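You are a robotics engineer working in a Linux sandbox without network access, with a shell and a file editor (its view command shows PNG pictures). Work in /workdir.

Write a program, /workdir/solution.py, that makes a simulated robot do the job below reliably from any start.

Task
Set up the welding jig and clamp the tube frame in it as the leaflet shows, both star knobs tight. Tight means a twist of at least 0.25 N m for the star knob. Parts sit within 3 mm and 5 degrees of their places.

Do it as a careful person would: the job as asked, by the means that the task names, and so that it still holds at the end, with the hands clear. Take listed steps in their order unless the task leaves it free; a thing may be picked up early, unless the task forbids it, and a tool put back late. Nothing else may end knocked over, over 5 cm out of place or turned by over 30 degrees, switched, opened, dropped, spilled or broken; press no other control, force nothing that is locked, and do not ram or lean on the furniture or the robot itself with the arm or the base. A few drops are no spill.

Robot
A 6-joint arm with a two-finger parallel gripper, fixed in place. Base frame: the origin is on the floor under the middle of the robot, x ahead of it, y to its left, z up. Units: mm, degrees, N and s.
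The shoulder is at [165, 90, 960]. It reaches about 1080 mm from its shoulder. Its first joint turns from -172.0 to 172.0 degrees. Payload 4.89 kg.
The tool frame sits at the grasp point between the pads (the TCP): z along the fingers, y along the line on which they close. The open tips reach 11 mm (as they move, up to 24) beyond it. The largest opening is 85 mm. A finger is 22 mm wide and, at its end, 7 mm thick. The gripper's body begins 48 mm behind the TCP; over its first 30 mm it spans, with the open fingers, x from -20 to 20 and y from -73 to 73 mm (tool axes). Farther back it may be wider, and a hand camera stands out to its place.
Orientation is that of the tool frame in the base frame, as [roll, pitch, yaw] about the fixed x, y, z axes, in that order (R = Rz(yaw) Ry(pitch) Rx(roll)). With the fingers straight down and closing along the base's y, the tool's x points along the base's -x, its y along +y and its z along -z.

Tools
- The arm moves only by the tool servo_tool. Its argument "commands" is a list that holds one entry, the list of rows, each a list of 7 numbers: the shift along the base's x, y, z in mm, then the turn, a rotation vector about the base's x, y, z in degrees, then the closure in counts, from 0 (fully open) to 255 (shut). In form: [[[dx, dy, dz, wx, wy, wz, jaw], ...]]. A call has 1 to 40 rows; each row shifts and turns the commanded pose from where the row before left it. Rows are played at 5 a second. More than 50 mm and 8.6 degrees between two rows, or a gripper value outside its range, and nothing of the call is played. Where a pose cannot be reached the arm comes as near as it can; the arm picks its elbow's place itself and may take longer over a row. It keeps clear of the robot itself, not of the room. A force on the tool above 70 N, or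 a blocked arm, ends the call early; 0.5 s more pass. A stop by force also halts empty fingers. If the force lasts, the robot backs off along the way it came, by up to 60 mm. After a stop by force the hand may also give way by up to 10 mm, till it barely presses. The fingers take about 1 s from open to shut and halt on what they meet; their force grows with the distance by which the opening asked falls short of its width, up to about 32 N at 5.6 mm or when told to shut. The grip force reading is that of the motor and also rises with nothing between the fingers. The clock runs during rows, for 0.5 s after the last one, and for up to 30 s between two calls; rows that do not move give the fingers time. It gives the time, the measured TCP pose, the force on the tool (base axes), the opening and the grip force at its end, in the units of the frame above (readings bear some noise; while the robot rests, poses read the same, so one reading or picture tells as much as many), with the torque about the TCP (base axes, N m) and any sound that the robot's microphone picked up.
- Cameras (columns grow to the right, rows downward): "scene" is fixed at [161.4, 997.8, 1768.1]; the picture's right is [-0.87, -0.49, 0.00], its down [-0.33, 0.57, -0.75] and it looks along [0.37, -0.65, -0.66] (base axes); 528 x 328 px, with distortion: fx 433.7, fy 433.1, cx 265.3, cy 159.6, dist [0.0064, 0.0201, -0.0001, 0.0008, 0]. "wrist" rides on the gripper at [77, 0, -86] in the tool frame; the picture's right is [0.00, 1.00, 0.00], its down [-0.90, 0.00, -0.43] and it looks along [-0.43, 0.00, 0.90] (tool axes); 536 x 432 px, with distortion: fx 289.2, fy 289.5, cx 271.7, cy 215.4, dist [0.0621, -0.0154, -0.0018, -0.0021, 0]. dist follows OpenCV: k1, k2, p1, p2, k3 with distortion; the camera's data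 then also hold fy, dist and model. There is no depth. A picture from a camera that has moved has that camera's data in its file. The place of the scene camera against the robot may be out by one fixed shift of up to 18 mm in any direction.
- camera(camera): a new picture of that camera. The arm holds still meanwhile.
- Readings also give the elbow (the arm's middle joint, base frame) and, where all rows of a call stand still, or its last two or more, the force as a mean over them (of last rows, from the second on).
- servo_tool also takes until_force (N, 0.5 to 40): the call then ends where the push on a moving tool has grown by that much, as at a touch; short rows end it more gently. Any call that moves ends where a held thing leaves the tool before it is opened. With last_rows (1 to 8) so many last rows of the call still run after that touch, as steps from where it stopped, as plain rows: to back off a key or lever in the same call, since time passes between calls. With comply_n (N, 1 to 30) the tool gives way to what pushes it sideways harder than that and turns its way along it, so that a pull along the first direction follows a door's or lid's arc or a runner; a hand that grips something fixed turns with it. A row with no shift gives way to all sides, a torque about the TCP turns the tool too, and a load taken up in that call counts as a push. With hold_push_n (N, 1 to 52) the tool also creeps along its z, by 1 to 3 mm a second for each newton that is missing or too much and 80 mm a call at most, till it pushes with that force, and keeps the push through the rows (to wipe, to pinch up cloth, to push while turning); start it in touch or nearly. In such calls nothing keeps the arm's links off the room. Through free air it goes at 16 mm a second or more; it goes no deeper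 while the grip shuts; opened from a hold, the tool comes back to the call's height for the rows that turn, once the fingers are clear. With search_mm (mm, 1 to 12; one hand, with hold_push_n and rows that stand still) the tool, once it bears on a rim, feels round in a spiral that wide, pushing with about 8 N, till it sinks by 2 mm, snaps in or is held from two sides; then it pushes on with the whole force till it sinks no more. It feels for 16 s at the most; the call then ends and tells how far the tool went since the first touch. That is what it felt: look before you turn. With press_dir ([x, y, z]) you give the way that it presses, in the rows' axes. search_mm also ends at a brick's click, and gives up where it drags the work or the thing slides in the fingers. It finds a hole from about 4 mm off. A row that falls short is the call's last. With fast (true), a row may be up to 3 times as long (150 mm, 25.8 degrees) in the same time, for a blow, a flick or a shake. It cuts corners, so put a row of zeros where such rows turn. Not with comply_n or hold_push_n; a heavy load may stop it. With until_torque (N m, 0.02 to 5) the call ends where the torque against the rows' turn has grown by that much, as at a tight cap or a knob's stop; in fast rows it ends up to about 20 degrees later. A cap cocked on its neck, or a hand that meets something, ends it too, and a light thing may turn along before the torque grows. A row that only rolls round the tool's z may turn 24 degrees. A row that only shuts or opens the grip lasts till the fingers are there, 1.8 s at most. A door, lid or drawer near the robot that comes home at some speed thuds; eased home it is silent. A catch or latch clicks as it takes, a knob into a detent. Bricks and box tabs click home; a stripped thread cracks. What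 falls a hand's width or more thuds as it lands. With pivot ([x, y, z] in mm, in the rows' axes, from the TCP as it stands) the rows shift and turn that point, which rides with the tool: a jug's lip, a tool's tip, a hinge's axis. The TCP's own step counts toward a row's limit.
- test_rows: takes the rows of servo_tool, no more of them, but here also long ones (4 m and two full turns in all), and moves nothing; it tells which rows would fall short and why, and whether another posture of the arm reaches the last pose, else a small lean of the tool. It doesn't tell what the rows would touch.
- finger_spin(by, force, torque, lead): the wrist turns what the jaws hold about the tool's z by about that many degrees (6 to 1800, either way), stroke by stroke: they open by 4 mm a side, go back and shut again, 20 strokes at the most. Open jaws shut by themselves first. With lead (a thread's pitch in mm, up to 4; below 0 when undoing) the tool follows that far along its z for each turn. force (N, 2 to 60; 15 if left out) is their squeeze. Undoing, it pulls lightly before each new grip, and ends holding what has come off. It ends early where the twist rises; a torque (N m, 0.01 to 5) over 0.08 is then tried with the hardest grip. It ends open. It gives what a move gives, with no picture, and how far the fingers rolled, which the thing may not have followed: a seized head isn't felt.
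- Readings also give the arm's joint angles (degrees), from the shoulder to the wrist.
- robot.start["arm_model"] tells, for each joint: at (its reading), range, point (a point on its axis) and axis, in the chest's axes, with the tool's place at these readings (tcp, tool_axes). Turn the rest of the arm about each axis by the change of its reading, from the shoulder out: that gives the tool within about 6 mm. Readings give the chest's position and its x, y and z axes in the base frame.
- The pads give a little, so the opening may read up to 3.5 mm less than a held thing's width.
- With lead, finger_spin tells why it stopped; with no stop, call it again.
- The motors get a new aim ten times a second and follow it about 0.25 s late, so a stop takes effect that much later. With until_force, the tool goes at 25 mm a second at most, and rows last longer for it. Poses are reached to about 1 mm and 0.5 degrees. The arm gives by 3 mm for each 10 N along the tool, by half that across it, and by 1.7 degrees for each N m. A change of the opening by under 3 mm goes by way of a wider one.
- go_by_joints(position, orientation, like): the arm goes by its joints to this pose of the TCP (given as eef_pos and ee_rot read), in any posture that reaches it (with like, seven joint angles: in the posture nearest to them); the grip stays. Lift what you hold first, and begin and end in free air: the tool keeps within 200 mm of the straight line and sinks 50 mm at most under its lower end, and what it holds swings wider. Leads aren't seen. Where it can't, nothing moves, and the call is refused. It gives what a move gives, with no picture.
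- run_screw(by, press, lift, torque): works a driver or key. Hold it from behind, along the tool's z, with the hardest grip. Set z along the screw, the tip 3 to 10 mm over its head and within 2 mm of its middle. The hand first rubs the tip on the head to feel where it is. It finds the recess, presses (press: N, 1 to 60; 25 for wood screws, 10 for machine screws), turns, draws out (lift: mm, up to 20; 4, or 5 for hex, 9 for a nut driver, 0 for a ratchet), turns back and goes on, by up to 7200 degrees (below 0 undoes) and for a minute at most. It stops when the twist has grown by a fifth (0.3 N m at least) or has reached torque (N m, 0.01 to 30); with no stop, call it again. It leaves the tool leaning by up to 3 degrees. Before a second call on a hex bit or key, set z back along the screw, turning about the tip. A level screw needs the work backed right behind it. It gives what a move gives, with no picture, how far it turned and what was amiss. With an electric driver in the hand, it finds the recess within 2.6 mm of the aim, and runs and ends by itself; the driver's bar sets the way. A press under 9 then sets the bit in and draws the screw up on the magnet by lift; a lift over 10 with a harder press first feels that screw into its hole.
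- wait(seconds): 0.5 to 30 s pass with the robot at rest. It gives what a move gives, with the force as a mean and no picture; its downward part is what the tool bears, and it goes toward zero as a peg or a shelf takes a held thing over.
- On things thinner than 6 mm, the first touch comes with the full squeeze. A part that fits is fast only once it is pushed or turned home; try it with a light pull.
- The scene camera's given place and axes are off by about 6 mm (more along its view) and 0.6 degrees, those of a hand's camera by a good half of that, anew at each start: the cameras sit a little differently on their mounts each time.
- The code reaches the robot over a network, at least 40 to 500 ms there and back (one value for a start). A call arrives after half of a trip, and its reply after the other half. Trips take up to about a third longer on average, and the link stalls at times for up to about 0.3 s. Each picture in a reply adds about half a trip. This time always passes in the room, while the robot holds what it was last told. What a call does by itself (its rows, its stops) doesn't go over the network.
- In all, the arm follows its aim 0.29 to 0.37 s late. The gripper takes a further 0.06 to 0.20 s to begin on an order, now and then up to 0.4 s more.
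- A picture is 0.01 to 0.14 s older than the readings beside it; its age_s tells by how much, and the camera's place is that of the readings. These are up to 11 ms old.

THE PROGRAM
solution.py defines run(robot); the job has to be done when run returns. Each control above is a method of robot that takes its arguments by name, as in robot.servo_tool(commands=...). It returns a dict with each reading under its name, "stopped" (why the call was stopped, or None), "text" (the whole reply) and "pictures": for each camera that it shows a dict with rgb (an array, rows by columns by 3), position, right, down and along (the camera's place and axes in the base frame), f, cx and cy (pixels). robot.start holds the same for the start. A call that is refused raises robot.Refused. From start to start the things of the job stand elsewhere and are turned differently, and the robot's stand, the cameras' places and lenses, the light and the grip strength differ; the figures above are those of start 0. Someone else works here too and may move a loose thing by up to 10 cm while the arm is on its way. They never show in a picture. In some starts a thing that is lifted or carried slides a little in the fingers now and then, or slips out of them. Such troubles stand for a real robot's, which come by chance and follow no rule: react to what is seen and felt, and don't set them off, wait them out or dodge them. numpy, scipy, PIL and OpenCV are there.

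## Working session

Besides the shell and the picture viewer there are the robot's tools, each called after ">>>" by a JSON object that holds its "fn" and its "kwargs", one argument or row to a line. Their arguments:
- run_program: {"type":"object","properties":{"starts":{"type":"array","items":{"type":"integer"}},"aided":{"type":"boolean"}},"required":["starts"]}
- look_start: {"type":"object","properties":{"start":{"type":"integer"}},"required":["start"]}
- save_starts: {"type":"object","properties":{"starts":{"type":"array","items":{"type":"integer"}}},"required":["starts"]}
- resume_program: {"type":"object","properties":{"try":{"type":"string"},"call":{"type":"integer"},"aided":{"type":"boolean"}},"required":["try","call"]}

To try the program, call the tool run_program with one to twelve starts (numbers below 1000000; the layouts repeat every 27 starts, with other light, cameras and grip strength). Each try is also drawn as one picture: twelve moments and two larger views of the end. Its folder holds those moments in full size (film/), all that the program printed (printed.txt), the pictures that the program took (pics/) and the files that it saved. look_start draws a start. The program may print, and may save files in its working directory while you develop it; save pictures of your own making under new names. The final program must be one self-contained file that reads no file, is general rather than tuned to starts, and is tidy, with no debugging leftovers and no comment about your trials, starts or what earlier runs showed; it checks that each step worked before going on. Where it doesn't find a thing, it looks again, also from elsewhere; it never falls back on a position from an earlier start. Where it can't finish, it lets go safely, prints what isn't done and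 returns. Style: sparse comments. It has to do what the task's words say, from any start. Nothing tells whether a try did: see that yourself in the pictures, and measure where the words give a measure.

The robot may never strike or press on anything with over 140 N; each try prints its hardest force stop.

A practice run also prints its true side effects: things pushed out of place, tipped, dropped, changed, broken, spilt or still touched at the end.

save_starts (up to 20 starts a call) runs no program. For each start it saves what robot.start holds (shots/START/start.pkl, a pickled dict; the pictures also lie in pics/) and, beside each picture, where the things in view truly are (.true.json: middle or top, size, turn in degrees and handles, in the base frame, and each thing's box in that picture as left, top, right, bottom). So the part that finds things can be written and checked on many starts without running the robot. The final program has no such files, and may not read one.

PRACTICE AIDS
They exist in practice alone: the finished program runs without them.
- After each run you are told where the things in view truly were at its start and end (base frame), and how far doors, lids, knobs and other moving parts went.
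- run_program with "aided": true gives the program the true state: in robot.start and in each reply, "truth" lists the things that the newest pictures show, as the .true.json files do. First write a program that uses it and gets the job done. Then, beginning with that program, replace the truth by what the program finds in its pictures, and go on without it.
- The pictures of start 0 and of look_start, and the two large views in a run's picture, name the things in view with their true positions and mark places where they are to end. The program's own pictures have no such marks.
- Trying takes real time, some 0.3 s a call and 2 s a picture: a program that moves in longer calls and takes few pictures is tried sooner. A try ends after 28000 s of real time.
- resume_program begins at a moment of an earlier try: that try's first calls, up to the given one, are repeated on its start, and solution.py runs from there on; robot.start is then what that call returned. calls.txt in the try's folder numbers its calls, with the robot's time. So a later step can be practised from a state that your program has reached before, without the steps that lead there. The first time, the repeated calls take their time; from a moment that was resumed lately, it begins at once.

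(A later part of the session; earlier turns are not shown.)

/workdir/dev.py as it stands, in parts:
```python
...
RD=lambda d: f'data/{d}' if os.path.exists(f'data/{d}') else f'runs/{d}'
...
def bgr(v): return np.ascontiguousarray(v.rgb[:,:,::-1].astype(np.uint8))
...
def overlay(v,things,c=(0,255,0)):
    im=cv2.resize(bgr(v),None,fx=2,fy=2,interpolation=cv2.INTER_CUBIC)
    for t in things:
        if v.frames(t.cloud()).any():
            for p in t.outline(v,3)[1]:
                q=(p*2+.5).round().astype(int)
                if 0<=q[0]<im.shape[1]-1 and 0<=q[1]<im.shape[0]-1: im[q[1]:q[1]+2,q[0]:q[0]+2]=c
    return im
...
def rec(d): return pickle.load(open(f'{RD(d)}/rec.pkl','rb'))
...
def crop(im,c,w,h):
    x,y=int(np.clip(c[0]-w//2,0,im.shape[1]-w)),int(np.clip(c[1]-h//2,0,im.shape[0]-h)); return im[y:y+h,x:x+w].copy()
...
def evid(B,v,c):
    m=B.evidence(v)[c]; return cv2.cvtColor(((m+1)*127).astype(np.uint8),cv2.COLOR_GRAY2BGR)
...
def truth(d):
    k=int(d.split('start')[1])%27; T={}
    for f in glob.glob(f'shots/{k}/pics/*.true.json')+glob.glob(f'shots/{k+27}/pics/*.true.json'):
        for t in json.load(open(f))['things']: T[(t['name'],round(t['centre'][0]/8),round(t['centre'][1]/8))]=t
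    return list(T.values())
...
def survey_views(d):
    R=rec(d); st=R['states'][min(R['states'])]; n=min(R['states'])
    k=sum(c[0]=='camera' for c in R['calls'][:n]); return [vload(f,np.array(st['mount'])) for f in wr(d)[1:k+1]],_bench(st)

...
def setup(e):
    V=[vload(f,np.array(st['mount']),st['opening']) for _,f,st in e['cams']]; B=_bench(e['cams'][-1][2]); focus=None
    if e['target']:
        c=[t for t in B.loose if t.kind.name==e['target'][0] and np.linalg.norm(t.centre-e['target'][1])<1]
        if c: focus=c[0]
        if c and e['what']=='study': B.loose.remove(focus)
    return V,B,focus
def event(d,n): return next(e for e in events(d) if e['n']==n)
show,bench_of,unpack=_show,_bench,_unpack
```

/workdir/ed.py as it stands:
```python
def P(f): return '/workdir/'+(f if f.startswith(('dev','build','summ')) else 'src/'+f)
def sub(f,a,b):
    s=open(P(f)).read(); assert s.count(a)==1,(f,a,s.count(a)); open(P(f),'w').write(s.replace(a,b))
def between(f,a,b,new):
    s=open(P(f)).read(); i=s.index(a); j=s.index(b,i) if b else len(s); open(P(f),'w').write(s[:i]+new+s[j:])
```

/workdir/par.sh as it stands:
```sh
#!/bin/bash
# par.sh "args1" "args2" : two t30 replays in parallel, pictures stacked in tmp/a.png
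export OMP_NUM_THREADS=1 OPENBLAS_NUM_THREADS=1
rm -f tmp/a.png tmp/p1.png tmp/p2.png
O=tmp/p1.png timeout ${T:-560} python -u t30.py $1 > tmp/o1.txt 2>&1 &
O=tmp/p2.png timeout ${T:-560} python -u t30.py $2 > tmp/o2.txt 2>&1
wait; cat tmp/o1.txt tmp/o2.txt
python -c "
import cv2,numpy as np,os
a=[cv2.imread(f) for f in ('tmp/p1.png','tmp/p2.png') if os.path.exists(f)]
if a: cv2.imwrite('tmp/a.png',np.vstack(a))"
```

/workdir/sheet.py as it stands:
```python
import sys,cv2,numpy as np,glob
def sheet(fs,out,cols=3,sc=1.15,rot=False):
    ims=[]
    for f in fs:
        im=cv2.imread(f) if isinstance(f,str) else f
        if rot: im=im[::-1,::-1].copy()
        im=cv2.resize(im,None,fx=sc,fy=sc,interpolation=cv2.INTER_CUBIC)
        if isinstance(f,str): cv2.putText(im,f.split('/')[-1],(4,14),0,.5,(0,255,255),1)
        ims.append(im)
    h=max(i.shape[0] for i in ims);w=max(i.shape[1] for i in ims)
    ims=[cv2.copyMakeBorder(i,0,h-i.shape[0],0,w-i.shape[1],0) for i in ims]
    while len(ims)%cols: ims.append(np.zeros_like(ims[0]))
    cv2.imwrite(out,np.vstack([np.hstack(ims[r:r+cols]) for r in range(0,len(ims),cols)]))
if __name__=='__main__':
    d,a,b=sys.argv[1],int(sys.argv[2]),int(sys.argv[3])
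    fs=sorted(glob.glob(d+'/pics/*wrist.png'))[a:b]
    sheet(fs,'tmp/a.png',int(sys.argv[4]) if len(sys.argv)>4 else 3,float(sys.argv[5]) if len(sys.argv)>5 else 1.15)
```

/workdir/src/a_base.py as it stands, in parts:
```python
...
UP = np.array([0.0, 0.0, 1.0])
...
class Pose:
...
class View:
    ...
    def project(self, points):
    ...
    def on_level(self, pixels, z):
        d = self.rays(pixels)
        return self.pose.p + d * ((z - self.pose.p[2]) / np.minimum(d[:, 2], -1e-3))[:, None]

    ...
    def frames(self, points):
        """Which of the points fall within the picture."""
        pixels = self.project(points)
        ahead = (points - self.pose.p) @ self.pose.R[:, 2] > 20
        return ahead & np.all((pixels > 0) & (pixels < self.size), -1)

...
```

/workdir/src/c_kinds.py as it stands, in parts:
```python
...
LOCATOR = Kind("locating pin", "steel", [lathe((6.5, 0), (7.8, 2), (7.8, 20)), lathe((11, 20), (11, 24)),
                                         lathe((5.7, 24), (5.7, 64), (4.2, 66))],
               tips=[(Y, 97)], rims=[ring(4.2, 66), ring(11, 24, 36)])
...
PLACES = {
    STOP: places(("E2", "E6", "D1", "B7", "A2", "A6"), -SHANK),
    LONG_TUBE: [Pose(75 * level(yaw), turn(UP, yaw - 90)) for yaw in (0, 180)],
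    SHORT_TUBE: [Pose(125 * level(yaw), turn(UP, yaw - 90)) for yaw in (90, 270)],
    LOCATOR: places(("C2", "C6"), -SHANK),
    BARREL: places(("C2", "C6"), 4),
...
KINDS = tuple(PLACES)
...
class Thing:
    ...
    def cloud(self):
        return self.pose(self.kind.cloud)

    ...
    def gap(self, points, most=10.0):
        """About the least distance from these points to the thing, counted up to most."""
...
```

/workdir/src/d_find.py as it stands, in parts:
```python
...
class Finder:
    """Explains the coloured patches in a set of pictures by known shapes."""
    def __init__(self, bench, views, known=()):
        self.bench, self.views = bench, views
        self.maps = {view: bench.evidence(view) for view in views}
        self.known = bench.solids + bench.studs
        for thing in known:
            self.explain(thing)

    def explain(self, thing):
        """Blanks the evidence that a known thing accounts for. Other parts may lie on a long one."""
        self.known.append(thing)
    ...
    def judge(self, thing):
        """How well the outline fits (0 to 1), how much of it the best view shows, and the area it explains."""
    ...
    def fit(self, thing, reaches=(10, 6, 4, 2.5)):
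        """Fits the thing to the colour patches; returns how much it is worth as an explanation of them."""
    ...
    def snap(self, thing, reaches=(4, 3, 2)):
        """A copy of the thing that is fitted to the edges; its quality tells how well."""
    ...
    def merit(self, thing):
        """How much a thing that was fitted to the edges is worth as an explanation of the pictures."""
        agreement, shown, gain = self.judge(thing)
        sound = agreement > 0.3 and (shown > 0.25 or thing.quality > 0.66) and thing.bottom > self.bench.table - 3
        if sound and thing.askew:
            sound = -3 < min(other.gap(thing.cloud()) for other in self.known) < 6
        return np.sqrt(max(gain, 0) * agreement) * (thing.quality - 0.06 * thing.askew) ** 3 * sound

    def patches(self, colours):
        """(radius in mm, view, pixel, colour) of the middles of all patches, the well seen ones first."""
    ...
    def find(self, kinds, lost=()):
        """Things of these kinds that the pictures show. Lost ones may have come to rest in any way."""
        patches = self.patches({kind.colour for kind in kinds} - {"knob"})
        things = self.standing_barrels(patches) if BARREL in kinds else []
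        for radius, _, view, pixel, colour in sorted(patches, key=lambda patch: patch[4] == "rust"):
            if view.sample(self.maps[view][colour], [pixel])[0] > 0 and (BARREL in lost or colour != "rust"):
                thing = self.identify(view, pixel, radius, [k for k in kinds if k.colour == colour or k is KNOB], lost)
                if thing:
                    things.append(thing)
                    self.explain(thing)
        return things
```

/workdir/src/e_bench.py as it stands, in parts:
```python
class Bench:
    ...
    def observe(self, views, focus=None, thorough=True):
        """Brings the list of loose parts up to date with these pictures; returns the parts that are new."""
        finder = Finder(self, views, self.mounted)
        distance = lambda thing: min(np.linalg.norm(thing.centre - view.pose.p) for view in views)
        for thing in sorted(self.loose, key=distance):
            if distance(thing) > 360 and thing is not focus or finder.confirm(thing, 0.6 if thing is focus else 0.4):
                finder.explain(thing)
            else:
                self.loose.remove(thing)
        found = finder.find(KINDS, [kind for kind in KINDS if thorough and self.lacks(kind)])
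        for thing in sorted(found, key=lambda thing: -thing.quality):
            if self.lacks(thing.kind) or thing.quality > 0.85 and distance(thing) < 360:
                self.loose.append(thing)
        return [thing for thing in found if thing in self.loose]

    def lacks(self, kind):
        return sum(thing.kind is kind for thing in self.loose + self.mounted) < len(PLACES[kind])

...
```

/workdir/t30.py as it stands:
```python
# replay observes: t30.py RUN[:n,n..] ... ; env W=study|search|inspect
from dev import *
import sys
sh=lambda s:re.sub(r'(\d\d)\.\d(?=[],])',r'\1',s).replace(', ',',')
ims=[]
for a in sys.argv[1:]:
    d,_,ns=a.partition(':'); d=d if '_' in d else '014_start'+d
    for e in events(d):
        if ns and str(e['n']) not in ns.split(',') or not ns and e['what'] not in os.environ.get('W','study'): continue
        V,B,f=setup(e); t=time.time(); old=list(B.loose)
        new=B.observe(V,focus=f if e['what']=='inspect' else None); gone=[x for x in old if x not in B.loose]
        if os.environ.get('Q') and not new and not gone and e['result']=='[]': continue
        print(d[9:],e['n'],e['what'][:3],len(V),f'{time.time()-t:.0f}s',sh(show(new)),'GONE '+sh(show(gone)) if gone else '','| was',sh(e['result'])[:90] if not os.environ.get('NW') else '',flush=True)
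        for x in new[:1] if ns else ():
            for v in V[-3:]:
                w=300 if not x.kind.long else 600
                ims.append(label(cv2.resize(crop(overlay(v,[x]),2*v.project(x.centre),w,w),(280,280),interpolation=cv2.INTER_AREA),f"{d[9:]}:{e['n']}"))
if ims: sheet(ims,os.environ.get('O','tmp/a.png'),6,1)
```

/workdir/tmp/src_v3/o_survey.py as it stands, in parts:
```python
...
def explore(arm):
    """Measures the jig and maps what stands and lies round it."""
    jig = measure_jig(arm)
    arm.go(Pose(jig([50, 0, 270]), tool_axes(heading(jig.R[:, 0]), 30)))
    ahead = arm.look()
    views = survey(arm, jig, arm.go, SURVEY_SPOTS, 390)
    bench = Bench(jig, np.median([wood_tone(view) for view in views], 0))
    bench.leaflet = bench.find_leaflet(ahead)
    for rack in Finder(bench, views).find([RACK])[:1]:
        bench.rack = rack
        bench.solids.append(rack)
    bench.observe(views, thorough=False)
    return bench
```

```bash
cd /workdir && python - <<'E'
from dev import *
for k in (19,17):
    T=truth(f'014_start{k}')
    print(k,[(t['name'][:8],np.round(t['centre']).tolist()) for t in T if 'locat' in t['name']])
E
cat runs/014_start19/log.txt | grep -m2 '< observe' | cut -c1-1200; cat runs/014_start17/log.txt | grep -m2 '< observe' | cut -c1-1200
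(W=study NW= T=560 ./par.sh "5 6 11" "14 16 17" ) | cut -c1-230
```

```text
19 [('locating', [503.0, -281.0, 773.0]), ('locating', [599.0, -503.0, 773.0])]
17 [('locating', [754.0, -283.0, 750.0]), ('locating', [732.0, -320.0, 773.0])]
44 < observe [hinge barrel@[876.9, -208.7, 751.3]q1.00, hinge barrel@[519.5, -337.4, 751.3]q1.00, long tube@[812.2, 215.5, 752.8]q0.96, long tube@[730.9, 307.4, 752.8]q0.98, short tube@[709.5, 392.5, 752.8]q0.98, stop pin@[744.3, -277.0, 766.3]q1.00, bridge clamp@[691.8, -296.8, 746.3]q0.95, stop pin@[809.7, -236.2, 766.3]q1.00, stop pin@[779.1, -350.6, 766.3]q0.98, short tube@[966.4, 371.9, 752.8]q0.98, bridge clamp@[774.6, -516.6, 746.3]q0.96, stop pin@[537.4, 90.5, 766.3]q1.00, washer@[778.2, -444.0, 745.3]q0.99, stop pin@[835.1, -365.3, 766.3]q1.00, washer@[644.1, -512.1, 745.3]q0.92, stop pin@[896.7, -281.9, 766.3]q1.00, locating pin@[598.6, -504.0, 773.3]q0.92, star knob@[631.8, 465.5, 753.3]q0.96, star knob@[822.3, 471.6, 753.3]q0.99]
47 < observe []
46 < observe [hinge barrel@[872.5, -337.1, 751.3]q1.00, hinge barrel@[572.1, -242.3, 751.3]q1.00, hinge barrel@[901.7, 129.1, 751.3]q1.00, long tube@[738.8, 176.3, 752.8]q0.91, short tube@[694.0, 236.3, 752.8]q0.98, bridge clamp@[775.9, -385.4, 746.3]q0.96, bridge clamp@[720.9, -487.6, 746.3]q0.97, short tube@[569.0, 205.9, 752.8]q0.97, long tube@[954.5, 359.1, 752.8]q0.99, locating pin@[731.7, -321.6, 773.3]q0.84, stop pin@[941.5, -334.0, 766.3]q0.99, stop pin@[599.9, -101.7, 766.3]q1.00, stop pin@[589.8, -156.3, 766.3]q0.99, washer@[570.0, -331.4, 745.3]q0.86, locating pin@[753.3, -285.6, 750.1]ax[-0.34, -0.93, -0.12]q0.94, stop pin@[641.6, -551.4, 766.3]q1.00, washer@[857.5, -266.9, 745.3]q0.87, stop pin@[944.7, -408.2, 766.3]q1.00, stop pin@[1003.8, -350.9, 766.3]q1.00, star knob@[729.3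, 408.1, 753.3]q1.00, star knob@[919.0, 108.7, 753.3]q1.00]
49 < observe []
5 353 stu 3 34s [locating pin@[661,210,750]ax[0.99,-0.0,-0.12]q0.99]  | was [locating pin@[661,210,750]ax[0.99,-0.0,-0.12]q0.99]
5 378 stu 3 39s [locating pin@[659,211,773]q0.99]  | was [locating pin@[659,211,773]q0.99]
5 582 stu 3 54s [star knob@[641,250,753]q1.00]  | was [star knob@[641,250,754]~q1.00]
5 601 stu 3 40s [star knob@[641,250,753]q0.99]  | was [star knob@[641,250,753]q0.99]
6 332 stu 3 11s [locating pin@[599,-207,782]ax[-0.7,0.7,-0.12]q0.72]  | was []
6 351 stu 3 23s [locating pin@[599,-207,782]ax[-0.7,0.7,-0.12]q0.73]  | was [locating pin@[599,-207,785]ax[-0.69,0.71,-0.15]~q0.81]
6 373 stu 3 40s [locating pin@[699,22,773]q0.98]  | was [locating pin@[699,22,773]q0.98]
6 401 stu 3 43s [locating pin@[698,22,773]q0.98]  | was [locating pin@[698,22,773]q0.98]
6 419 stu 3 30s [locating pin@[705,-67,750]ax[-0.02,-0.99,-0.12]q0.93]  | was [locating pin@[706,-67,750]ax[-0.02,-0.99,-0.12]q0.95]
6 467 stu 3 36s [locating pin@[693,28,750]ax[0.86,-0.5,-0.12]q0.98]  | was [locating pin@[693,28,750]ax[0.86,-0.5,-0.12]q0.98]
6 491 stu 3 31s [locating pin@[693,27,773]q1.00]  | was [locating pin@[693,27,773]q1.00]
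6 633 stu 3 16s [washer@[430,-387,745]q0.92]  | was [washer@[430,-387,745]q0.92]
11 283 stu 3 3s [short tube@[841,372,752]q0.99]  | was [short tube@[841,372,752]q0.99,short tube@[642,40,784]ax[1.0,-0.0,0.0]q0.70]
11 390 stu 3 12s [hinge barrel@[760,-88,783]q1.00]  | was [hinge barrel@[760,-88,783]q1.00]
11 452 stu 3 3s [hinge barrel@[969,-111,751]ax[-0.86,-0.51,0.0]q0.51]  | was [hinge barrel@[968,-111,751]ax[0.87,0.49,0.0]q0.70]
11 474 stu 3 10s [hinge barrel@[620,280,751]ax[-0.27,0.96,0.0]q0.78]  | was [hinge barrel@[620,280,751]ax[0.21,-0.98,0.0]q0.67,hinge barrel@[781,324,751]ax[0.29,0.96,
11 482 stu 3 7s [hinge barrel@[620,280,751]ax[0.26,-0.97,0.0]q0.77]  | was [hinge barrel@[620,279,751]ax[-0.96,-0.27,0.0]q0.61]
11 502 stu 3 11s [hinge barrel@[619,279,751]ax[-0.27,-0.96,0.0]q0.71]  | was [hinge barrel@[619,279,751]ax[0.3,0.95,0.0]q0.68]
11 526 stu 3 10s [hinge barrel@[619,280,751]q1.00]  | was [hinge barrel@[619,280,751]q1.00]
11 602 stu 3 20s [bridge clamp@[679,180,746]q0.98]  | was [bridge clamp@[679,180,746]q0.98]
14 230 stu 3 3s [short tube@[671,525,752]q0.96]  | was [short tube@[671,525,752]q0.96]
14 426 stu 3 12s [bridge clamp@[711,32,803]q0.95]  | was [bridge clamp@[711,31,803]~q1.00]
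14 448 stu 3 17s [bridge clamp@[611,350,746]q0.98]  | was [bridge clamp@[611,350,746]q0.98]
14 495 stu 3 10s [bridge clamp@[680,-223,746]q0.98]  | was [bridge clamp@[680,-223,746]q0.98]
14 610 stu 3 27s [star knob@[610,310,753]q1.00]  | was [star knob@[610,310,753]q1.00]
16 59 stu 3 5s [stop pin@[876,-92,766]q0.99]  | was [stop pin@[876,-92,766]q0.99]
16 92 stu 3 6s [stop pin@[828,-210,752]ax[0.42,0.91,0.0]q0.99]  | was [stop pin@[828,-210,752]ax[0.42,0.91,0.0]q0.99]
16 132 stu 3 9s [stop pin@[748,34,784]ax[-0.06,-1.0,0.0]q0.83]  | was [stop pin@[747,34,784]ax[-0.06,-1.0,0.0]q1.00]
16 173 stu 3 7s [stop pin@[599,-239,790]~q0.78]  | was [stop pin@[600,-239,788]q0.91]
16 210 stu 3 10s [stop pin@[570,260,766]q1.00]  | was [stop pin@[570,260,766]q1.00]
16 248 stu 3 2s [stop pin@[708,-479,752]ax[-0.49,0.87,0.0]q0.99]  | was [stop pin@[708,-479,752]ax[-0.49,0.87,0.0]q0.99]
16 268 stu 3 1s [stop pin@[709,-500,766]q1.00]  | was [stop pin@[709,-500,766]q1.00]
16 337 stu 3 64s [long tube@[752,199,752]ax[-0.01,-1.0,0.0]q0.54]  | was [long tube@[751,197,754]ax[-0.01,-0.94,0.35]~q0.98]
16 356 stu 3 25s [long tube@[716,239,752]q0.99]  | was [long tube@[716,239,752]q0.99]
16 600 stu 3 8s [bridge clamp@[789,-320,746]q0.99]  | was [bridge clamp@[789,-320,746]q0.99]
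16 710 stu 3 30s [star knob@[590,339,753]q1.00]  | was [star knob@[590,339,753]q1.00]
17 364 stu 3 53s [locating pin@[638,247,750]ax[-0.0,-0.99,-0.12]q0.99]  | was [locating pin@[638,247,750]ax[-0.0,-0.99,-0.12]q0.99]
17 391 stu 3 47s [locating pin@[639,249,773]q1.00]  | was [locating pin@[639,249,773]q1.00]
```

```bash
cd /workdir && python - <<'E'
from ed import *
sub('d_find.py','''        patches = self.patches({kind.colour for kind in kinds} - {"knob"})
''','''        patches, lost = self.patches({kind.colour for kind in kinds} - {"knob"}), list(lost)
''')
sub('d_find.py','''                    self.explain(thing)
        return things''','''                    self.explain(thing)
                    if thing.kind in lost and thing.quality > 0.7:
                        lost.remove(thing.kind)
        return things''')
sub('e_bench.py','''[kind for kind in KINDS if thorough and self.lacks(kind)])''','''[kind for kind in KINDS for _ in range(self.lacks(kind) * thorough)])''')
sub('e_bench.py','''        return sum(thing.kind is kind for thing in self.loose + self.mounted) < len(PLACES[kind])''','''        """How many parts of this kind are not accounted for."""
        return max(len(PLACES[kind]) - sum(thing.kind is kind for thing in self.loose + self.mounted), 0)''')
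E
NW=1 ./par.sh "16:337" "5:353,582 17:364"
```

```text
16 337 stu 3 73s [long tube@[752,199,752]ax[-0.01,-1.0,0.0]q0.54]  | was 
5 353 stu 3 20s [locating pin@[661,210,750]ax[0.99,-0.0,-0.12]q0.99]  | was 
5 582 stu 3 36s [star knob@[641,250,753]q1.00]  | was 
17 364 stu 3 23s [locating pin@[638,247,750]ax[-0.0,-0.99,-0.12]q0.99]  | was 
```

View /workdir/tmp/p1.png

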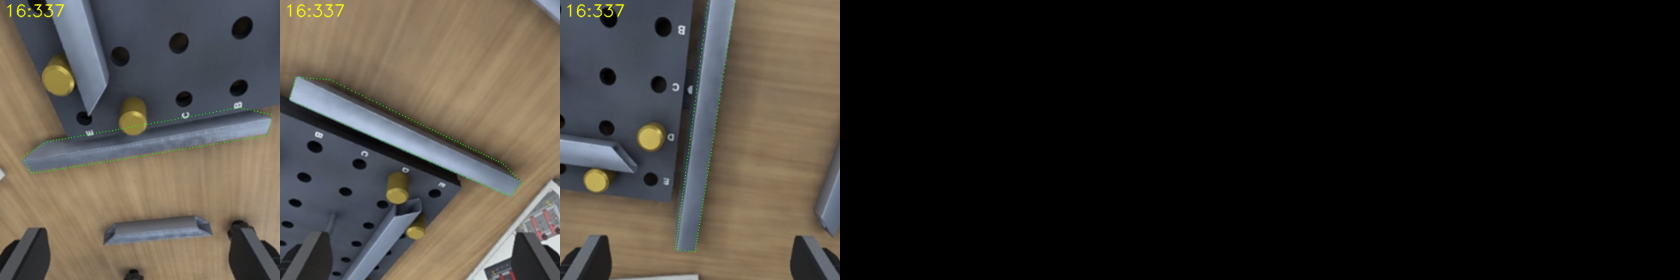

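```bash
cd /workdir && cat > t32.py <<'E'
# t32.py RUN N : print all merit calls of a replay, and profile
from dev import *
import sys,cProfile,pstats
d,n=sys.argv[1],int(sys.argv[2]); e=event(d if '_' in d else '014_start'+d,n); V,B,f=setup(e)
m=Finder.merit
def mm(s,t):
    r=m(s,t); print('  ',show(t),np.round(s.judge(t),2),round(min(o.gap(t.cloud()) for o in s.known),1),round(t.bottom-B.table,1),round(r,1)); return r
if os.environ.get('M','1')=='1': Finder.merit=mm
i=Finder.identify
def ii(s,view,pixel,radius,kinds,lost):
    t=time.time(); r=i(s,view,pixel,radius,kinds,lost)
    if time.time()-t>.5: print('patch',V.index(view),pixel,round(radius,1),view.on_level([pixel],B.table+10)[0].round(),f'{time.time()-t:.1f}s',show(r))
    return r
Finder.identify=ii
p=cProfile.Profile(); p.enable(); print(show(B.observe(V,focus=f if e['what']=='inspect' else None))); p.disable()
if os.environ.get('P'): pstats.Stats(p).sort_stats('cumtime').print_stats(22)
E
P=1 timeout 500 python -u t32.py 16 337 2>&1 | cut -c1-170 | grep -v '^$' | head -90
```

```text
   long tube@[741.0, 199.4, 752.9]q0.52 [4.400000e-01 9.800000e-01 2.131787e+04] -4.4 0.0 13.4
   long tube@[743.2, 199.4, 752.9]q0.52 [4.600000e-01 9.700000e-01 2.208537e+04] -4.3 0.0 13.9
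   long tube@[752.0, 199.7, 752.9]ax[0.01, 1.0, 0.0]q0.54 [6.200000e-01 9.700000e-01 2.218499e+04] -5.0 0.0 18.8
   long tube@[752.0, 199.7, 752.9]ax[-0.01, -1.0, 0.0]q0.54 [6.200000e-01 9.700000e-01 2.235155e+04] -4.9 0.0 18.9
   long tube@[747.3, 199.6, 752.9]ax[0.01, 1.0, 0.0]q0.52 [4.500000e-01 9.500000e-01 2.145759e+04] -4.9 0.0 13.5
   long tube@[747.3, 199.6, 752.9]ax[-0.01, -1.0, 0.0]q0.52 [4.500000e-01 9.500000e-01 2.202012e+04] -4.9 0.0 13.7
   long tube@[747.5, 197.0, 754.7]ax[-0.0, -0.95, 0.31]~q0.71 [7.400000e-01 9.200000e-01 2.237635e+04] -4.6 -2.1 0.0
   long tube@[752.3, 197.0, 754.6]ax[-0.0, -0.95, 0.31]~q0.80 [9.000000e-01 9.400000e-01 2.227402e+04] -4.8 -1.9 0.0
   long tube@[752.3, 197.0, 754.6]ax[0.0, 0.95, -0.31]~q0.80 [9.000000e-01 9.400000e-01 2.178061e+04] -4.7 -1.9 0.0
   long tube@[747.5, 197.0, 754.7]ax[0.0, 0.95, -0.31]~q0.71 [7.400000e-01 9.200000e-01 2.121509e+04] -4.9 -2.1 0.0
   long tube@[752.3, 197.1, 754.5]ax[-0.0, -0.95, 0.3]~q0.81 [9.000000e-01 9.400000e-01 2.229464e+04] -5.0 -1.9 0.0
   long tube@[752.3, 197.1, 754.5]ax[0.0, 0.95, -0.3]~q0.81 [9.000000e-01 9.400000e-01 2.184504e+04] -4.5 -1.9 0.0
   long tube@[747.0, 195.3, 756.4]ax[-0.01, -0.89, 0.46]~q0.46 [4.400000e-01 9.400000e-01 2.107351e+04] -4.7 -4.1 0.0
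patch 1 [153. 127.] 20.8 [626. 189. 750.] 6.7s long tube@[752.0, 199.7, 752.9]ax[-0.01, -1.0, 0.0]q0.54
   long tube@[710.0, 165.6, 765.0]ax[0.05, -1.0, 0.04]~q0.49 [1.2000e-01 4.0000e-01 1.2066e+02] -16.0 3.5 0.0
   long tube@[718.5, 172.9, 775.7]ax[-0.02, -1.0, 0.05]~q0.45 [ 1.00000e-01  4.20000e-01 -1.22555e+03] -11.6 18.6 0.0
   long tube@[718.4, 175.4, 779.2]ax[0.01, -1.0, 0.06]~q0.51 [9.00000e-02 4.40000e-01 1.31578e+03] -6.9 24.0 0.0
patch 1 [278. 212.] 12.8 [783. 152. 750.] 6.6s None
   long tube@[774.0, 64.9, 784.9]q0.61 [ 8.0000e-02  1.1000e-01 -2.7298e+02] -12.0 32.0 0.0
   long tube@[774.0, 57.6, 784.9]q0.63 [5.000e-02 1.400e-01 6.432e+01] -12.0 32.0 0.0
   long tube@[774.9, 56.5, 784.9]ax[1.0, -0.0, 0.0]q0.61 [1.1000e-01 1.5000e-01 3.0603e+02] -12.0 32.0 0.0
   long tube@[774.9, 56.5, 784.9]ax[-1.0, 0.0, 0.0]q0.61 [   0.11    0.15 -103.05] -11.4 32.0 0.0
   long tube@[775.0, 67.9, 784.9]ax[-1.0, 0.0, 0.0]q0.54 [3.0000e-02 1.2000e-01 3.2162e+02] -12.0 32.0 0.0
   long tube@[775.0, 67.9, 784.9]ax[1.0, -0.0, 0.0]q0.54 [  0.03   0.12 -20.99] -11.4 32.0 0.0
   long tube@[775.2, 58.5, 782.5]~q0.49 [1.2000e-01 1.0000e-01 2.8487e+02] -12.4 28.4 0.0
   long tube@[774.3, 52.6, 782.9]ax[1.0, -0.01, 0.02]~q0.50 [ 8.0000e-02  1.2000e-01 -1.5076e+02] -11.9 27.4 0.0
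patch 2 [242. 187.] 10.9 [775. 166. 750.] 10.2s None
patch 1 [ 99. 124.] 9.0 [582. 168. 750.] 1.1s None
   long tube@[774.1, 67.6, 784.9]q0.59 [2.0000e-02 1.2000e-01 4.4166e+02] -12.0 32.0 0.0
   long tube@[774.1, 73.5, 784.9]q0.59 [5.0000e-02 9.0000e-02 2.5309e+02] -12.0 32.0 0.0
   long tube@[774.9, 56.7, 784.9]ax[1.0, -0.0, 0.0]q0.61 [8.0000e-02 1.3000e-01 3.2178e+02] -12.0 32.0 0.0
   long tube@[774.9, 56.7, 784.9]ax[-1.0, 0.0, 0.0]q0.61 [  0.08   0.13 -20.63] -11.4 32.0 0.0
   long tube@[775.0, 68.2, 784.9]ax[1.0, -0.0, 0.0]q0.52 [  0.05   0.12 -15.64] -11.4 32.0 0.0
   long tube@[775.0, 68.2, 784.9]ax[-1.0, 0.0, 0.0]q0.52 [5.0000e-02 1.2000e-01 4.0922e+02] -12.0 32.0 0.0
   long tube@[774.3, 52.6, 782.9]ax[1.0, -0.01, 0.02]~q0.51 [ 8.0000e-02  1.2000e-01 -1.4097e+02] -12.0 27.4 0.0
   long tube@[774.3, 52.6, 782.9]ax[-1.0, 0.01, -0.02]~q0.51 [ 8.0000e-02  1.2000e-01 -1.3551e+02] -11.9 27.4 0.0
patch 0 [244. 159.] 7.7 [781. 171. 750.] 13.3s None
   long tube@[690.8, 164.6, 763.6]ax[0.05, -1.0, 0.04]~q0.50 [1.7000e-01 3.9000e-01 1.6528e+03] -16.0 -1.1 0.0
   long tube@[689.2, 163.2, 761.7]ax[0.07, -1.0, 0.05]~q0.47 [8.00000e-02 3.10000e-01 2.38938e+03] -16.0 -7.9 0.0
patch 2 [248. 157.] 7.7 [742. 169. 750.] 5.8s None
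   long tube@[691.0, 164.2, 762.9]ax[0.05, -1.0, 0.04]~q0.49 [1.00000e-01 3.50000e-01 1.73465e+03] -16.0 -2.8 0.0
   long tube@[691.0, 164.2, 762.9]ax[-0.05, 1.0, -0.04]~q0.49 [1.0000e-01 3.5000e-01 4.7825e+02] -16.0 -2.8 0.0
   long tube@[689.2, 162.9, 761.3]ax[0.08, -1.0, 0.05]~q0.47 [9.00000e-02 2.90000e-01 1.80875e+03] -16.0 -8.5 0.0
   long tube@[689.2, 162.9, 761.3]ax[-0.08, 1.0, -0.05]~q0.47 [9.0000e-02 2.9000e-01 3.6239e+02] -16.0 -8.5 0.0
patch 2 [251. 143.] 6.4 [728. 170. 750.] 5.9s None
patch 2 [237. 136.] 6.0 [723. 155. 750.] 4.5s None
   long tube@[739.1, 189.6, 764.6]ax[-0.0, 0.95, -0.31]~q0.52 [1.60000e-01 4.30000e-01 1.61702e+03] -12.4 7.1 0.0
   long tube@[739.1, 189.6, 764.6]ax[0.0, -0.95, 0.31]~q0.52 [1.6000e-01 4.3000e-01 4.7872e+02] -12.4 7.1 0.0
   long tube@[742.1, 189.2, 764.6]ax[-0.0, 0.94, -0.34]~q0.53 [1.40000e-01 4.50000e-01 1.26696e+03] -12.0 7.1 0.0
   long tube@[742.1, 189.2, 764.6]ax[0.0, -0.94, 0.34]~q0.53 [ 0.14  0.45 45.69] -12.1 7.1 0.0
patch 1 [170. 155.] 5.9 [648. 167. 750.] 4.6s None
   locating pin@[575.3, -42.3, 750.3]ax[-0.17, 0.98, -0.12]q0.48 [1.   0.12 0.  ] -13.6 0.0 0.0
[long tube@[752.0, 199.7, 752.9]ax[-0.01, -1.0, 0.0]q0.54]
         7338855 function calls (7336001 primitive calls) in 61.894 seconds
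   Ordered by: cumulative time
   List reduced from 378 to 22 due to restriction <22>
   ncalls  tottime  percall  cumtime  percall filename:lineno(function)
        1    0.000    0.000   61.899   61.899 /workdir/src/e_bench.py:69(observe)
        1    0.000    0.000   60.497   60.497 /workdir/src/d_find.py:350(find)
       22    0.001    0.000   59.769    2.717 /workdir/t32.py:10(ii)
       22    0.007    0.000   59.761    2.716 /workdir/src/d_find.py:251(identify)
      425    0.964    0.002   33.842    0.080 /workdir/src/d_find.py:49(align)
      213    0.007    0.000   28.547    0.134 /workdir/src/d_find.py:216(snap)
     8412    1.102    0.000   23.723    0.003 /workdir/src/d_find.py:119(visible)
    60357   12.911    0.000   19.469    0.000 /workdir/src/c_kinds.py:146(hides)
     2884    0.123    0.000   18.587    0.006 /workdir/src/d_find.py:129(edges)
      212    0.007    0.000   17.815    0.084 /workdir/src/d_find.py:206(fit)
       78    0.007    0.000   13.118    0.168 /workdir/src/d_find.py:225(seek)
    30570    8.606    0.000   11.176    0.000 /workdir/src/a_base.py:143(project)
     6891    1.864    0.000    8.332    0.001 /workdir/src/c_kinds.py:173(outline)
      213    0.056    0.000    8.016    0.038 /workdir/src/d_find.py:134(crispness)
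      382    0.157    0.000    7.763    0.020 /workdir/src/d_find.py:157(judge)
     2655    0.798    0.000    7.751    0.003 /workdir/src/d_find.py:145(measure)
     2884    1.665    0.001    7.102    0.002 /workdir/src/a_base.py:208(edges)
   308887    7.008    0.000    7.008    0.000 {method 'reduce' of 'numpy.ufunc' objects}
      233    0.007    0.000    6.461    0.028 /workdir/src/d_find.py:237(guesses)
      206    0.620    0.003    6.381    0.031 /workdir/src/d_find.py:184(guess)
      791    0.191    0.000    5.323    0.007 /workdir/src/d_find.py:199(<lambda>)
3969/3118    0.123    0.000    5.054    0.002 /workdir/src/c_kinds.py:164(contours)
```

```bash
cd /workdir && python - <<'E'
from ed import *
sub('d_find.py','''        if sound and thing.askew:
            sound = -3 < min(other.gap(thing.cloud()) for other in self.known) < 6
''','''        if sound and (thing.askew or thing.kind.long or not thing.upright):
            gap = min(other.gap(thing.cloud()) for other in self.known)
            sound = gap > -6 and (gap < 6 or thing.bottom < self.bench.table + 3)
''')
E
M=0 timeout 500 python -u t32.py 5 582 2>&1 | cut -c1-170 | grep -v '^$' | head -30;  NW=1 ./par.sh "16:337,173 11:452,474" "19:212 20:438,444 13:800"
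```

```text
patch 0 [328. 291.] 22.4 [596. 432. 750.] 6.1s None
patch 2 [ 95. 236.] 14.0 [731. 116. 750.] 1.5s None
patch 2 [104. 135.] 10.0 [644. 122. 750.] 5.6s None
patch 2 [103. 147.] 10.1 [654. 121. 750.] 1.3s None
patch 2 [104. 122.] 10.0 [635. 121. 750.] 1.1s None
patch 2 [101. 199.] 10.3 [696. 120. 750.] 6.0s None
patch 1 [275. 293.] 13.2 [740. 100. 750.] 1.3s None
patch 2 [269. 168.] 8.6 [643. 250. 750.] 1.1s star knob@[641.4, 250.4, 753.4]q1.00
patch 2 [103. 162.] 9.4 [665. 121. 750.] 1.1s None
patch 2 [101. 213.] 9.8 [709. 120. 750.] 1.3s None
patch 2 [102. 175.] 9.3 [676. 120. 750.] 1.3s None
patch 2 [ 99. 272.] 10.1 [765. 120. 750.] 2.0s None
patch 0 [42. 16.] 5.7 [749. 133. 750.] 1.7s None
patch 1 [327. 301.] 8.4 [805. 120. 750.] 1.2s None
patch 2 [ 61. 290.] 6.8 [790.  88. 750.] 1.6s None
patch 2 [ 81. 210.] 5.7 [709. 105. 750.] 1.5s None
patch 1 [249. 281.] 6.4 [701. 105. 750.] 1.2s None
patch 1 [302. 301.] 6.8 [778. 103. 750.] 1.4s None
patch 2 [ 80. 268.] 5.4 [764. 104. 750.] 0.7s None
patch 2 [117. 258.] 5.0 [748. 135. 750.] 0.6s None
[star knob@[641.4, 250.4, 753.4]q1.00]
16 173 stu 3 8s [stop pin@[599,-239,790]~q0.78]  | was 
16 337 stu 3 21s [long tube@[752,197,754]ax[-0.0,-0.95,0.3]~q0.81]  | was 
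11 452 stu 3 4s [hinge barrel@[969,-111,751]ax[-0.86,-0.51,0.0]q0.51]  | was 
11 474 stu 3 6s [hinge barrel@[620,280,751]ax[-0.27,0.96,0.0]q0.78]  | was 
19 212 stu 3 50s [long tube@[718,97,798]ax[0.46,-0.7,0.55]~q0.77] GONE [locating pin@[861,188,750]ax[0.71,0.69,-0.12]] | was 
20 438 sea 10 112s [locating pin@[710,6.5,781]ax[-0.13,-0.98,-0.12]q0.56]  | was 
20 444 stu 3 9s [locating pin@[710,6.9,781]ax[-0.13,-0.98,-0.12]q0.78]  | was 
13 800 stu 3 85s [star knob@[630,269,753]q0.98]  | was 
```

```bash
cd /workdir && python summ.py 014 5 | cut -c1-900; grep -m1 '< observe' runs/014_start5/log.txt | cut -c1-1100; rm -f tmp/a.png; python - <<'E'
from dev import *
e=event('014_start5',582); V,B,f=setup(e); print(show(B.loose),show(f))
sheet([overlay(v,B.loose) for v in V],'tmp/a.png',3,.55)
E
```

```text
014_start5 found 20 112sto-2 n n 235sho4 n n 325shift locating pin 353+locating pin@[661,210,750]ax[0.99,-0,-0.12]q0.99 353shift locating pin 378+locating pin@[659,211,773]q0.99 454bri14>0 556shift star knob 582+star knob@[641,250,754]~q1.00 582shift star knob 601+star knob@[641,250,753]q0.99 END[] 

43 < observe [hinge barrel@[582.1, -218.2, 751.4]q1.00, hinge barrel@[888.6, 12.7, 751.4]q1.00, long tube@[836.5, 243.1, 752.9]q0.90, short tube@[695.4, 421.6, 752.9]q0.88, long tube@[705.1, 175.1, 752.9]q0.96, short tube@[715.5, 322.1, 752.9]q0.97, bridge clamp@[791.7, -368.9, 746.4]q0.99, bridge clamp@[852.5, -341.8, 746.4]q0.99, stop pin@[736.8, -311.3, 766.4]q0.99, stop pin@[568.2, -32.5, 766.4]q0.96, stop pin@[730.6, -253.2, 766.4]q0.99, locating pin@[739.1, -519.8, 750.2]ax[0.64, -0.76, -0.12]q0.97, stop pin@[707.7, -381.6, 766.4]q0.91, stop pin@[592.9, -523.6, 766.4]q1.00, stop pin@[655.7, -573.1, 766.4]q1.00, washer@[857.0, -525.0, 745.4]q1.00, washer@[776.9, -556.5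, 745.4]q1.00, locating pin@[948.2, -430.0, 773.4]q0.91, star knob@[858.0, 351.1, 753.4]q1.00, star knob@[953.7, 326.8, 753.4]q1.00]
[] star knob@[640.0, 250.6, 753.4]
```

View /workdir/tmp/a.png

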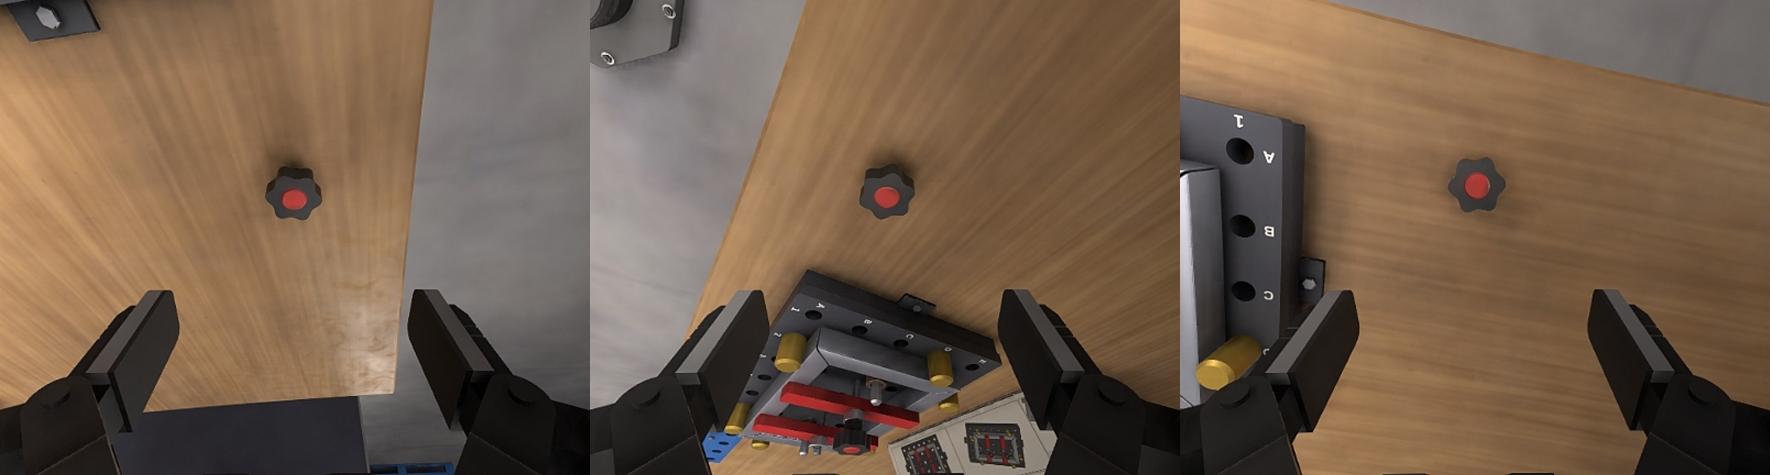

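```bash
cd /workdir && cat > t33.py <<'E'
# survey regression on recorded runs
from dev import *
import sys,collections
for d in sys.argv[1:]:
    V,B=survey_views(d); old=B.loose; B.loose=[]; t=time.time()
    R=rec(d); k=[i for i,l in enumerate(open(RD(d)+'/log.txt')) if '< observe' in l]
    V=V[-10:] if len(V)>=18 else V[8:]
    B.observe(V,thorough=False); T=truth(d)
    cnt=[sum(x.kind is k for x in B.loose)-len(PLACES[k]) for k in KINDS]
    diff=[show(x) for x in B.loose if min([np.linalg.norm(x.centre-o.centre) for o in old if o.kind is x.kind]+[99])>3]
    miss=[show(o) for o in old if min([np.linalg.norm(x.centre-o.centre) for x in B.loose if o.kind is x.kind]+[99])>3]
    print(d,len(V),cnt if any(cnt) else 'ok',f'{time.time()-t:.0f}s','new',diff,'old',miss,'low',[show(x) for x in B.loose if x.quality<.8],flush=True)
E
export OMP_NUM_THREADS=1 OPENBLAS_NUM_THREADS=1; ls runs | grep -E '^01[2-4]' | tr '\n' ' '; A=$(ls runs | grep -E '^014'); B=$(ls runs | grep -E '^013'); (timeout 560 python -u t33.py $A > tmp/o1.txt 2>&1 & timeout 560 python -u t33.py $B > tmp/o2.txt 2>&1; wait); cat tmp/o1.txt tmp/o2.txt | cut -c1-400
```

```text
012_start10 012_start12 012_start17 012_start2 012_start22 012_start3 012_start4 012_start5 012_start6 012_start7 012_start8 012_start9 013_start12 013_start17 013_start22 013_start4 013_start5 013_start7 013_start8 013_start9 014_start11 014_start13 014_start14 014_start15 014_start16 014_start17 014_start18 014_start19 014_start20 014_start21 014_start5 014_start6 014_start11 10 ok 40s new [] old [] low ['locating pin@[802.6, -308.0, 773.1]q0.79', 'stop pin@[638.2, -292.2, 766.1]q0.73', 'stop pin@[583.7, -426.7, 766.1]q0.65']
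014_start13 10 ok 44s new [] old [] low ['long tube@[653.1, 177.8, 752.7]q0.73', 'locating pin@[861.4, -482.4, 773.2]q0.72', 'stop pin@[595.3, -511.9, 766.2]q0.71', 'stop pin@[562.4, -127.2, 766.2]q0.70', 'long tube@[705.5, 240.8, 752.7]q0.70', 'stop pin@[617.2, -556.1, 766.2]q0.68', 'stop pin@[534.4, -331.1, 766.2]q0.68']
014_start14 10 ok 33s new [] old [] low ['long tube@[737.4, 290.8, 752.9]q0.74', 'locating pin@[842.7, -232.2, 773.4]q0.74', 'long tube@[700.4, 350.6, 752.9]q0.71']
014_start15 10 ok 52s new [] old [] low ['stop pin@[472.5, 337.2, 766.0]q0.71']
014_start16 10 ok 48s new [] old [] low ['locating pin@[607.4, -484.2, 773.4]q0.77', 'stop pin@[631.1, -438.1, 766.4]q0.73', 'stop pin@[529.8, -361.8, 766.4]q0.67']
014_start17 10 ok 55s new [] old ['hinge barrel@[901.7, 129.1, 751.3]'] low ['locating pin@[732.1, -321.4, 773.3]q0.75']
014_start18 10 ok 50s new [] old [] low ['stop pin@[568.3, -443.6, 766.3]q0.69', 'stop pin@[471.6, -311.9, 766.3]q0.65']
014_start19 10 [0, 0, 0, -1, 0, 0, 0, 0] 56s new [] old [] low []
014_start20 10 ok 45s new [] old [] low ['locating pin@[786.0, -301.2, 772.9]q0.78', 'long tube@[818.5, 223.4, 752.4]q0.73', 'stop pin@[630.0, -449.9, 765.9]q0.71']
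014_start21 10 ok 44s new [] old [] low ['locating pin@[512.0, -475.5, 773.3]q0.76', 'long tube@[857.4, -76.9, 752.8]q0.73', 'stop pin@[195.8, -408.8, 766.3]q0.64']
014_start5 10 ok 44s new [] old [] low ['short tube@[694.4, 421.3, 752.9]q0.74']
013_start12 0 [-6, -2, -2, -2, -2, -2, -2, -2] 0s new [] old ['hinge barrel@[1014.2, -173.3, 751.3]', 'hinge barrel@[697.5, -142.5, 751.3]', 'long tube@[770.8, 391.8, 752.8]', 'short tube@[753.1, 292.3, 752.8]', 'short tube@[741.7, 544.7, 752.8]', 'bridge clamp@[810.7, -165.2, 746.3]', 'long tube@[988.0, 170.3, 752.8]', 'stop pin@[796.8, -397.7, 766.3]', 'washer@[764.8, -480.9, 745.3]', 'stop pin@
013_start17 0 [-6, -2, -2, -2, -2, -2, -2, -2] 0s new [] old ['hinge barrel@[872.6, -337.1, 751.5]', 'hinge barrel@[572.2, -242.1, 751.5]', 'hinge barrel@[900.4, 128.5, 751.5]', 'long tube@[738.7, 176.4, 753.0]', 'short tube@[694.1, 236.5, 753.0]', 'bridge clamp@[775.9, -385.4, 746.5]', 'bridge clamp@[720.9, -487.6, 746.5]', 'long tube@[954.6, 359.2, 753.0]', 'short tube@[569.0, 206.2, 753.0]', 'l
013_start22 0 [-6, -2, -2, -2, -2, -2, -2, -2] 0s new [] old ['hinge barrel@[689.9, 22.5, 751.2]', 'hinge barrel@[432.0, 165.8, 751.2]', 'long tube@[162.6, 600.6, 752.7]', 'long tube@[241.5, 568.4, 752.7]', 'short tube@[78.3, 608.8, 752.7]', 'bridge clamp@[663.3, 182.5, 746.2]', 'short tube@[-29.1, 715.7, 752.7]', 'stop pin@[337.4, 201.1, 766.2]', 'stop pin@[779.9, 20.3, 766.2]', 'stop pin@[733.1,
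013_start4 0 [-6, -2, -2, -2, -2, -2, -2, -2] 0s new [] old ['hinge barrel@[793.8, -0.6, 751.1]', 'hinge barrel@[810.4, -300.2, 751.1]', 'short tube@[657.6, 581.5, 752.6]', 'short tube@[639.5, 723.0, 752.6]', 'long tube@[746.9, 436.5, 752.6]', 'bridge clamp@[620.9, -92.5, 746.1]', 'long tube@[840.3, 201.2, 752.6]', 'bridge clamp@[704.8, -101.3, 746.1]', 'stop pin@[635.9, -259.0, 766.1]', 'stop pin
013_start5 0 [-6, -2, -2, -2, -2, -2, -2, -2] 0s new [] old ['hinge barrel@[582.1, -218.2, 751.3]', 'hinge barrel@[888.6, 12.8, 751.3]', 'long tube@[836.4, 243.1, 752.8]', 'long tube@[705.3, 174.8, 752.8]', 'short tube@[715.3, 322.1, 752.8]', 'bridge clamp@[791.6, -369.1, 746.3]', 'short tube@[695.4, 421.4, 752.8]', 'stop pin@[736.7, -311.4, 766.3]', 'bridge clamp@[852.4, -342.1, 746.3]', 'stop pi
013_start7 0 [-6, -2, -2, -2, -2, -2, -2, -2] 0s new [] old ['hinge barrel@[802.4, 411.3, 751.2]', 'hinge barrel@[530.7, 541.8, 751.2]', 'long tube@[316.8, 576.6, 752.7]', 'long tube@[263.8, 625.5, 752.7]', 'bridge clamp@[683.1, 151.1, 746.2]', 'bridge clamp@[731.1, 194.5, 746.2]', 'short tube@[294.8, 765.2, 752.7]', 'short tube@[74.4, 619.2, 752.7]', 'stop pin@[786.0, 30.3, 766.2]', 'stop pin@[45
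013_start8 0 [-6, -2, -2, -2, -2, -2, -2, -2] 0s new [] old ['hinge barrel@[849.8, -363.1, 751.5]', 'hinge barrel@[655.5, -305.2, 751.5]', 'long tube@[724.3, 211.9, 753.0]', 'long tube@[832.5, 112.9, 753.0]', 'short tube@[698.9, 310.3, 753.0]', 'short tube@[716.0, 418.2, 753.0]', 'bridge clamp@[789.0, -410.8, 746.5]', 'bridge clamp@[733.2, -408.8, 746.5]', 'stop pin@[711.1, -571.9, 766.5]', 'stop 
013_start9 0 [-6, -2, -2, -2, -2, -2, -2, -2] 0s new [] old ['hinge barrel@[831.4, -441.7, 751.7]', 'hinge barrel@[621.3, -309.8, 751.7]', 'long tube@[779.3, 144.8, 753.2]', 'long tube@[750.1, 199.7, 753.2]', 'short tube@[726.4, 275.7, 753.2]', 'short tube@[705.7, 381.5, 753.2]', 'stop pin@[802.7, -346.8, 766.7]', 'bridge clamp@[821.9, -499.6, 746.7]', 'stop pin@[750.3, -345.0, 766.7]', 'locating 
```

```bash
cd /workdir && rm -f tmp/a.png; timeout 300 python - <<'E'
from dev import *
d='014_start19'; V,B=survey_views(d); V=V[-10:]; p=np.array([503,-281,773.]); ims=[]
print(show(B.rack))
for v in V:
    if v.frames(p[None]).any():
        ims+=[cv2.resize(crop(x,v.project(p),120,120),None,fx=2.3,fy=2.3) for x in (bgr(v),evid(B,v,'steel'))]
sheet(ims,'tmp/a.png',6,1)
F=Finder(B,V,B.loose)
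t=Thing(LOCATOR,Pose(p-33*UP)); print(F.fit(t),F.judge(t),show(t),show(F.snap(t)))
E
```

```text
rack@[595.0, -319.8, 751.3]
0.0 (np.float64(0.8958333333333334), np.float64(0.38235294117647056), np.float64(279.4307530745864)) locating pin@[503.2, -280.7, 773.0]q0.90 locating pin@[502.4, -281.2, 773.0]q0.72
```

View /workdir/tmp/a.png

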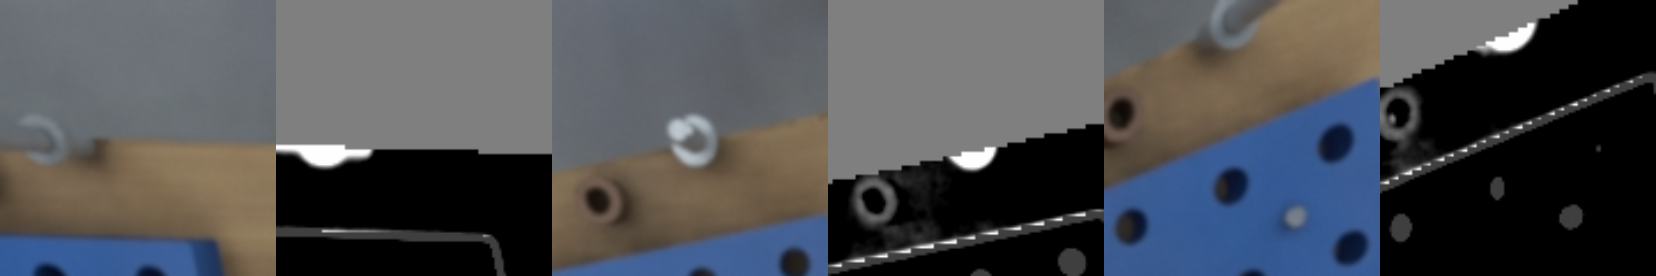

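```bash
cd /workdir && python - <<'E'
from ed import *
sub('o_survey.py','''    bench.observe(views, thorough=False)
''','''    bench.observe(views, thorough=False)
    if any(map(bench.lacks, KINDS)):
        bench.observe(views)
''')
E
timeout 500 python - <<'E'
from dev import *
d='014_start19'; V,B=survey_views(d); V=V[-10:]; t=time.time(); n=len(B.loose)
print(show(B.observe(V)),n,len(B.loose),time.time()-t)
E
python summ.py 014 15 | cut -c1-1800
```

```text
[locating pin@[502.4, -281.2, 773.3]q0.73] 19 20 67.20784902572632
014_start15 found 20 68sto-2 83sto-2 118sto20>-0 149INJECT long tube 152!injected drop 156+long tube@[205,833,752]ax[0,-0.92,0]q0.99 162+long tube@[206,833,752]ax[-0,0.92,0]q0.94 n 191shift long tube 216+long tube@[53,727,752]ax[-0.86,-0.52,0]q1.00 216shift long tube 224!row 8: held thing 227+long tube@[79,742,752]q0.99 233+long tube@[78,742,752]q0.99 n 278INJECT short tube 281!injected drop 284+short tube@[135,799,752]ax[-0.56,0.83,0]q0.99 290+short tube@[136,799,752]ax[-0.55,0.83,0]q1.00 305sho3 n n 335shift short tube 360+short tube@[83,672,752]ax[0.86,0.51,0]q1.00 360shift short tube 384+short tube@[84,670,752]ax[0.87,0.49,0]q1.00 384shift short tube 408+short tube@[79,670,752]ax[0.85,0.53,0]q1.00 408shift short tube 436+short tube@[82,671,752]ax[-0.87,-0.49,0]q1.00 436shift short tube 444!row 11: held thin 447+short tube@[138,700,752]ax[0.92,0,0]q0.99 453+short tube@[138,700,752]ax[-0.92,-0,0]q0.92 453shift short tube 477+short tube@[61,658,752]ax[0.87,0.49,0]q0.89 477shift short tube 502+short tube@[63,659,752]ax[-0.85,-0.52,0]q0.97 502shift short tube 530+short tube@[59,658,752]ax[0.89,0.45,0]q0.89 530shift short tube 558+short tube@[55,655,752]ax[0.87,0.49,0]q0.89 558shift short tube 584+short tube@[61,659,752]ax[-0.84,-0.54,0]q0.98 584shift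 short tube 606+short tube@[61,658,752]ax[0.86,0.52,0]q0.94 606shift short tube 615!row 8: held thing 618+short tube@[62,657,752]ax[-0.85,-0.52,0]q1.00 624+short tube@[62,657,752]ax[0.85,0.52,0]q1.00 624shift short tube 647+short tube@[62,658,752]ax[-0.87,-0.49,0]q0.89 647shift short tube 671+short tube@[61,659,752]ax[0.85,0.52,0]q0.97 671shift short tube 699+short tube@[59,657,752]ax[-0.86,-0.51,0]q0.90 699shift short tube 724+short tube@[61,657,752]ax[0.87,0,0]q0.92 724shift short tube 750+short tube@[59,658,752]ax[0.88,0.4
```

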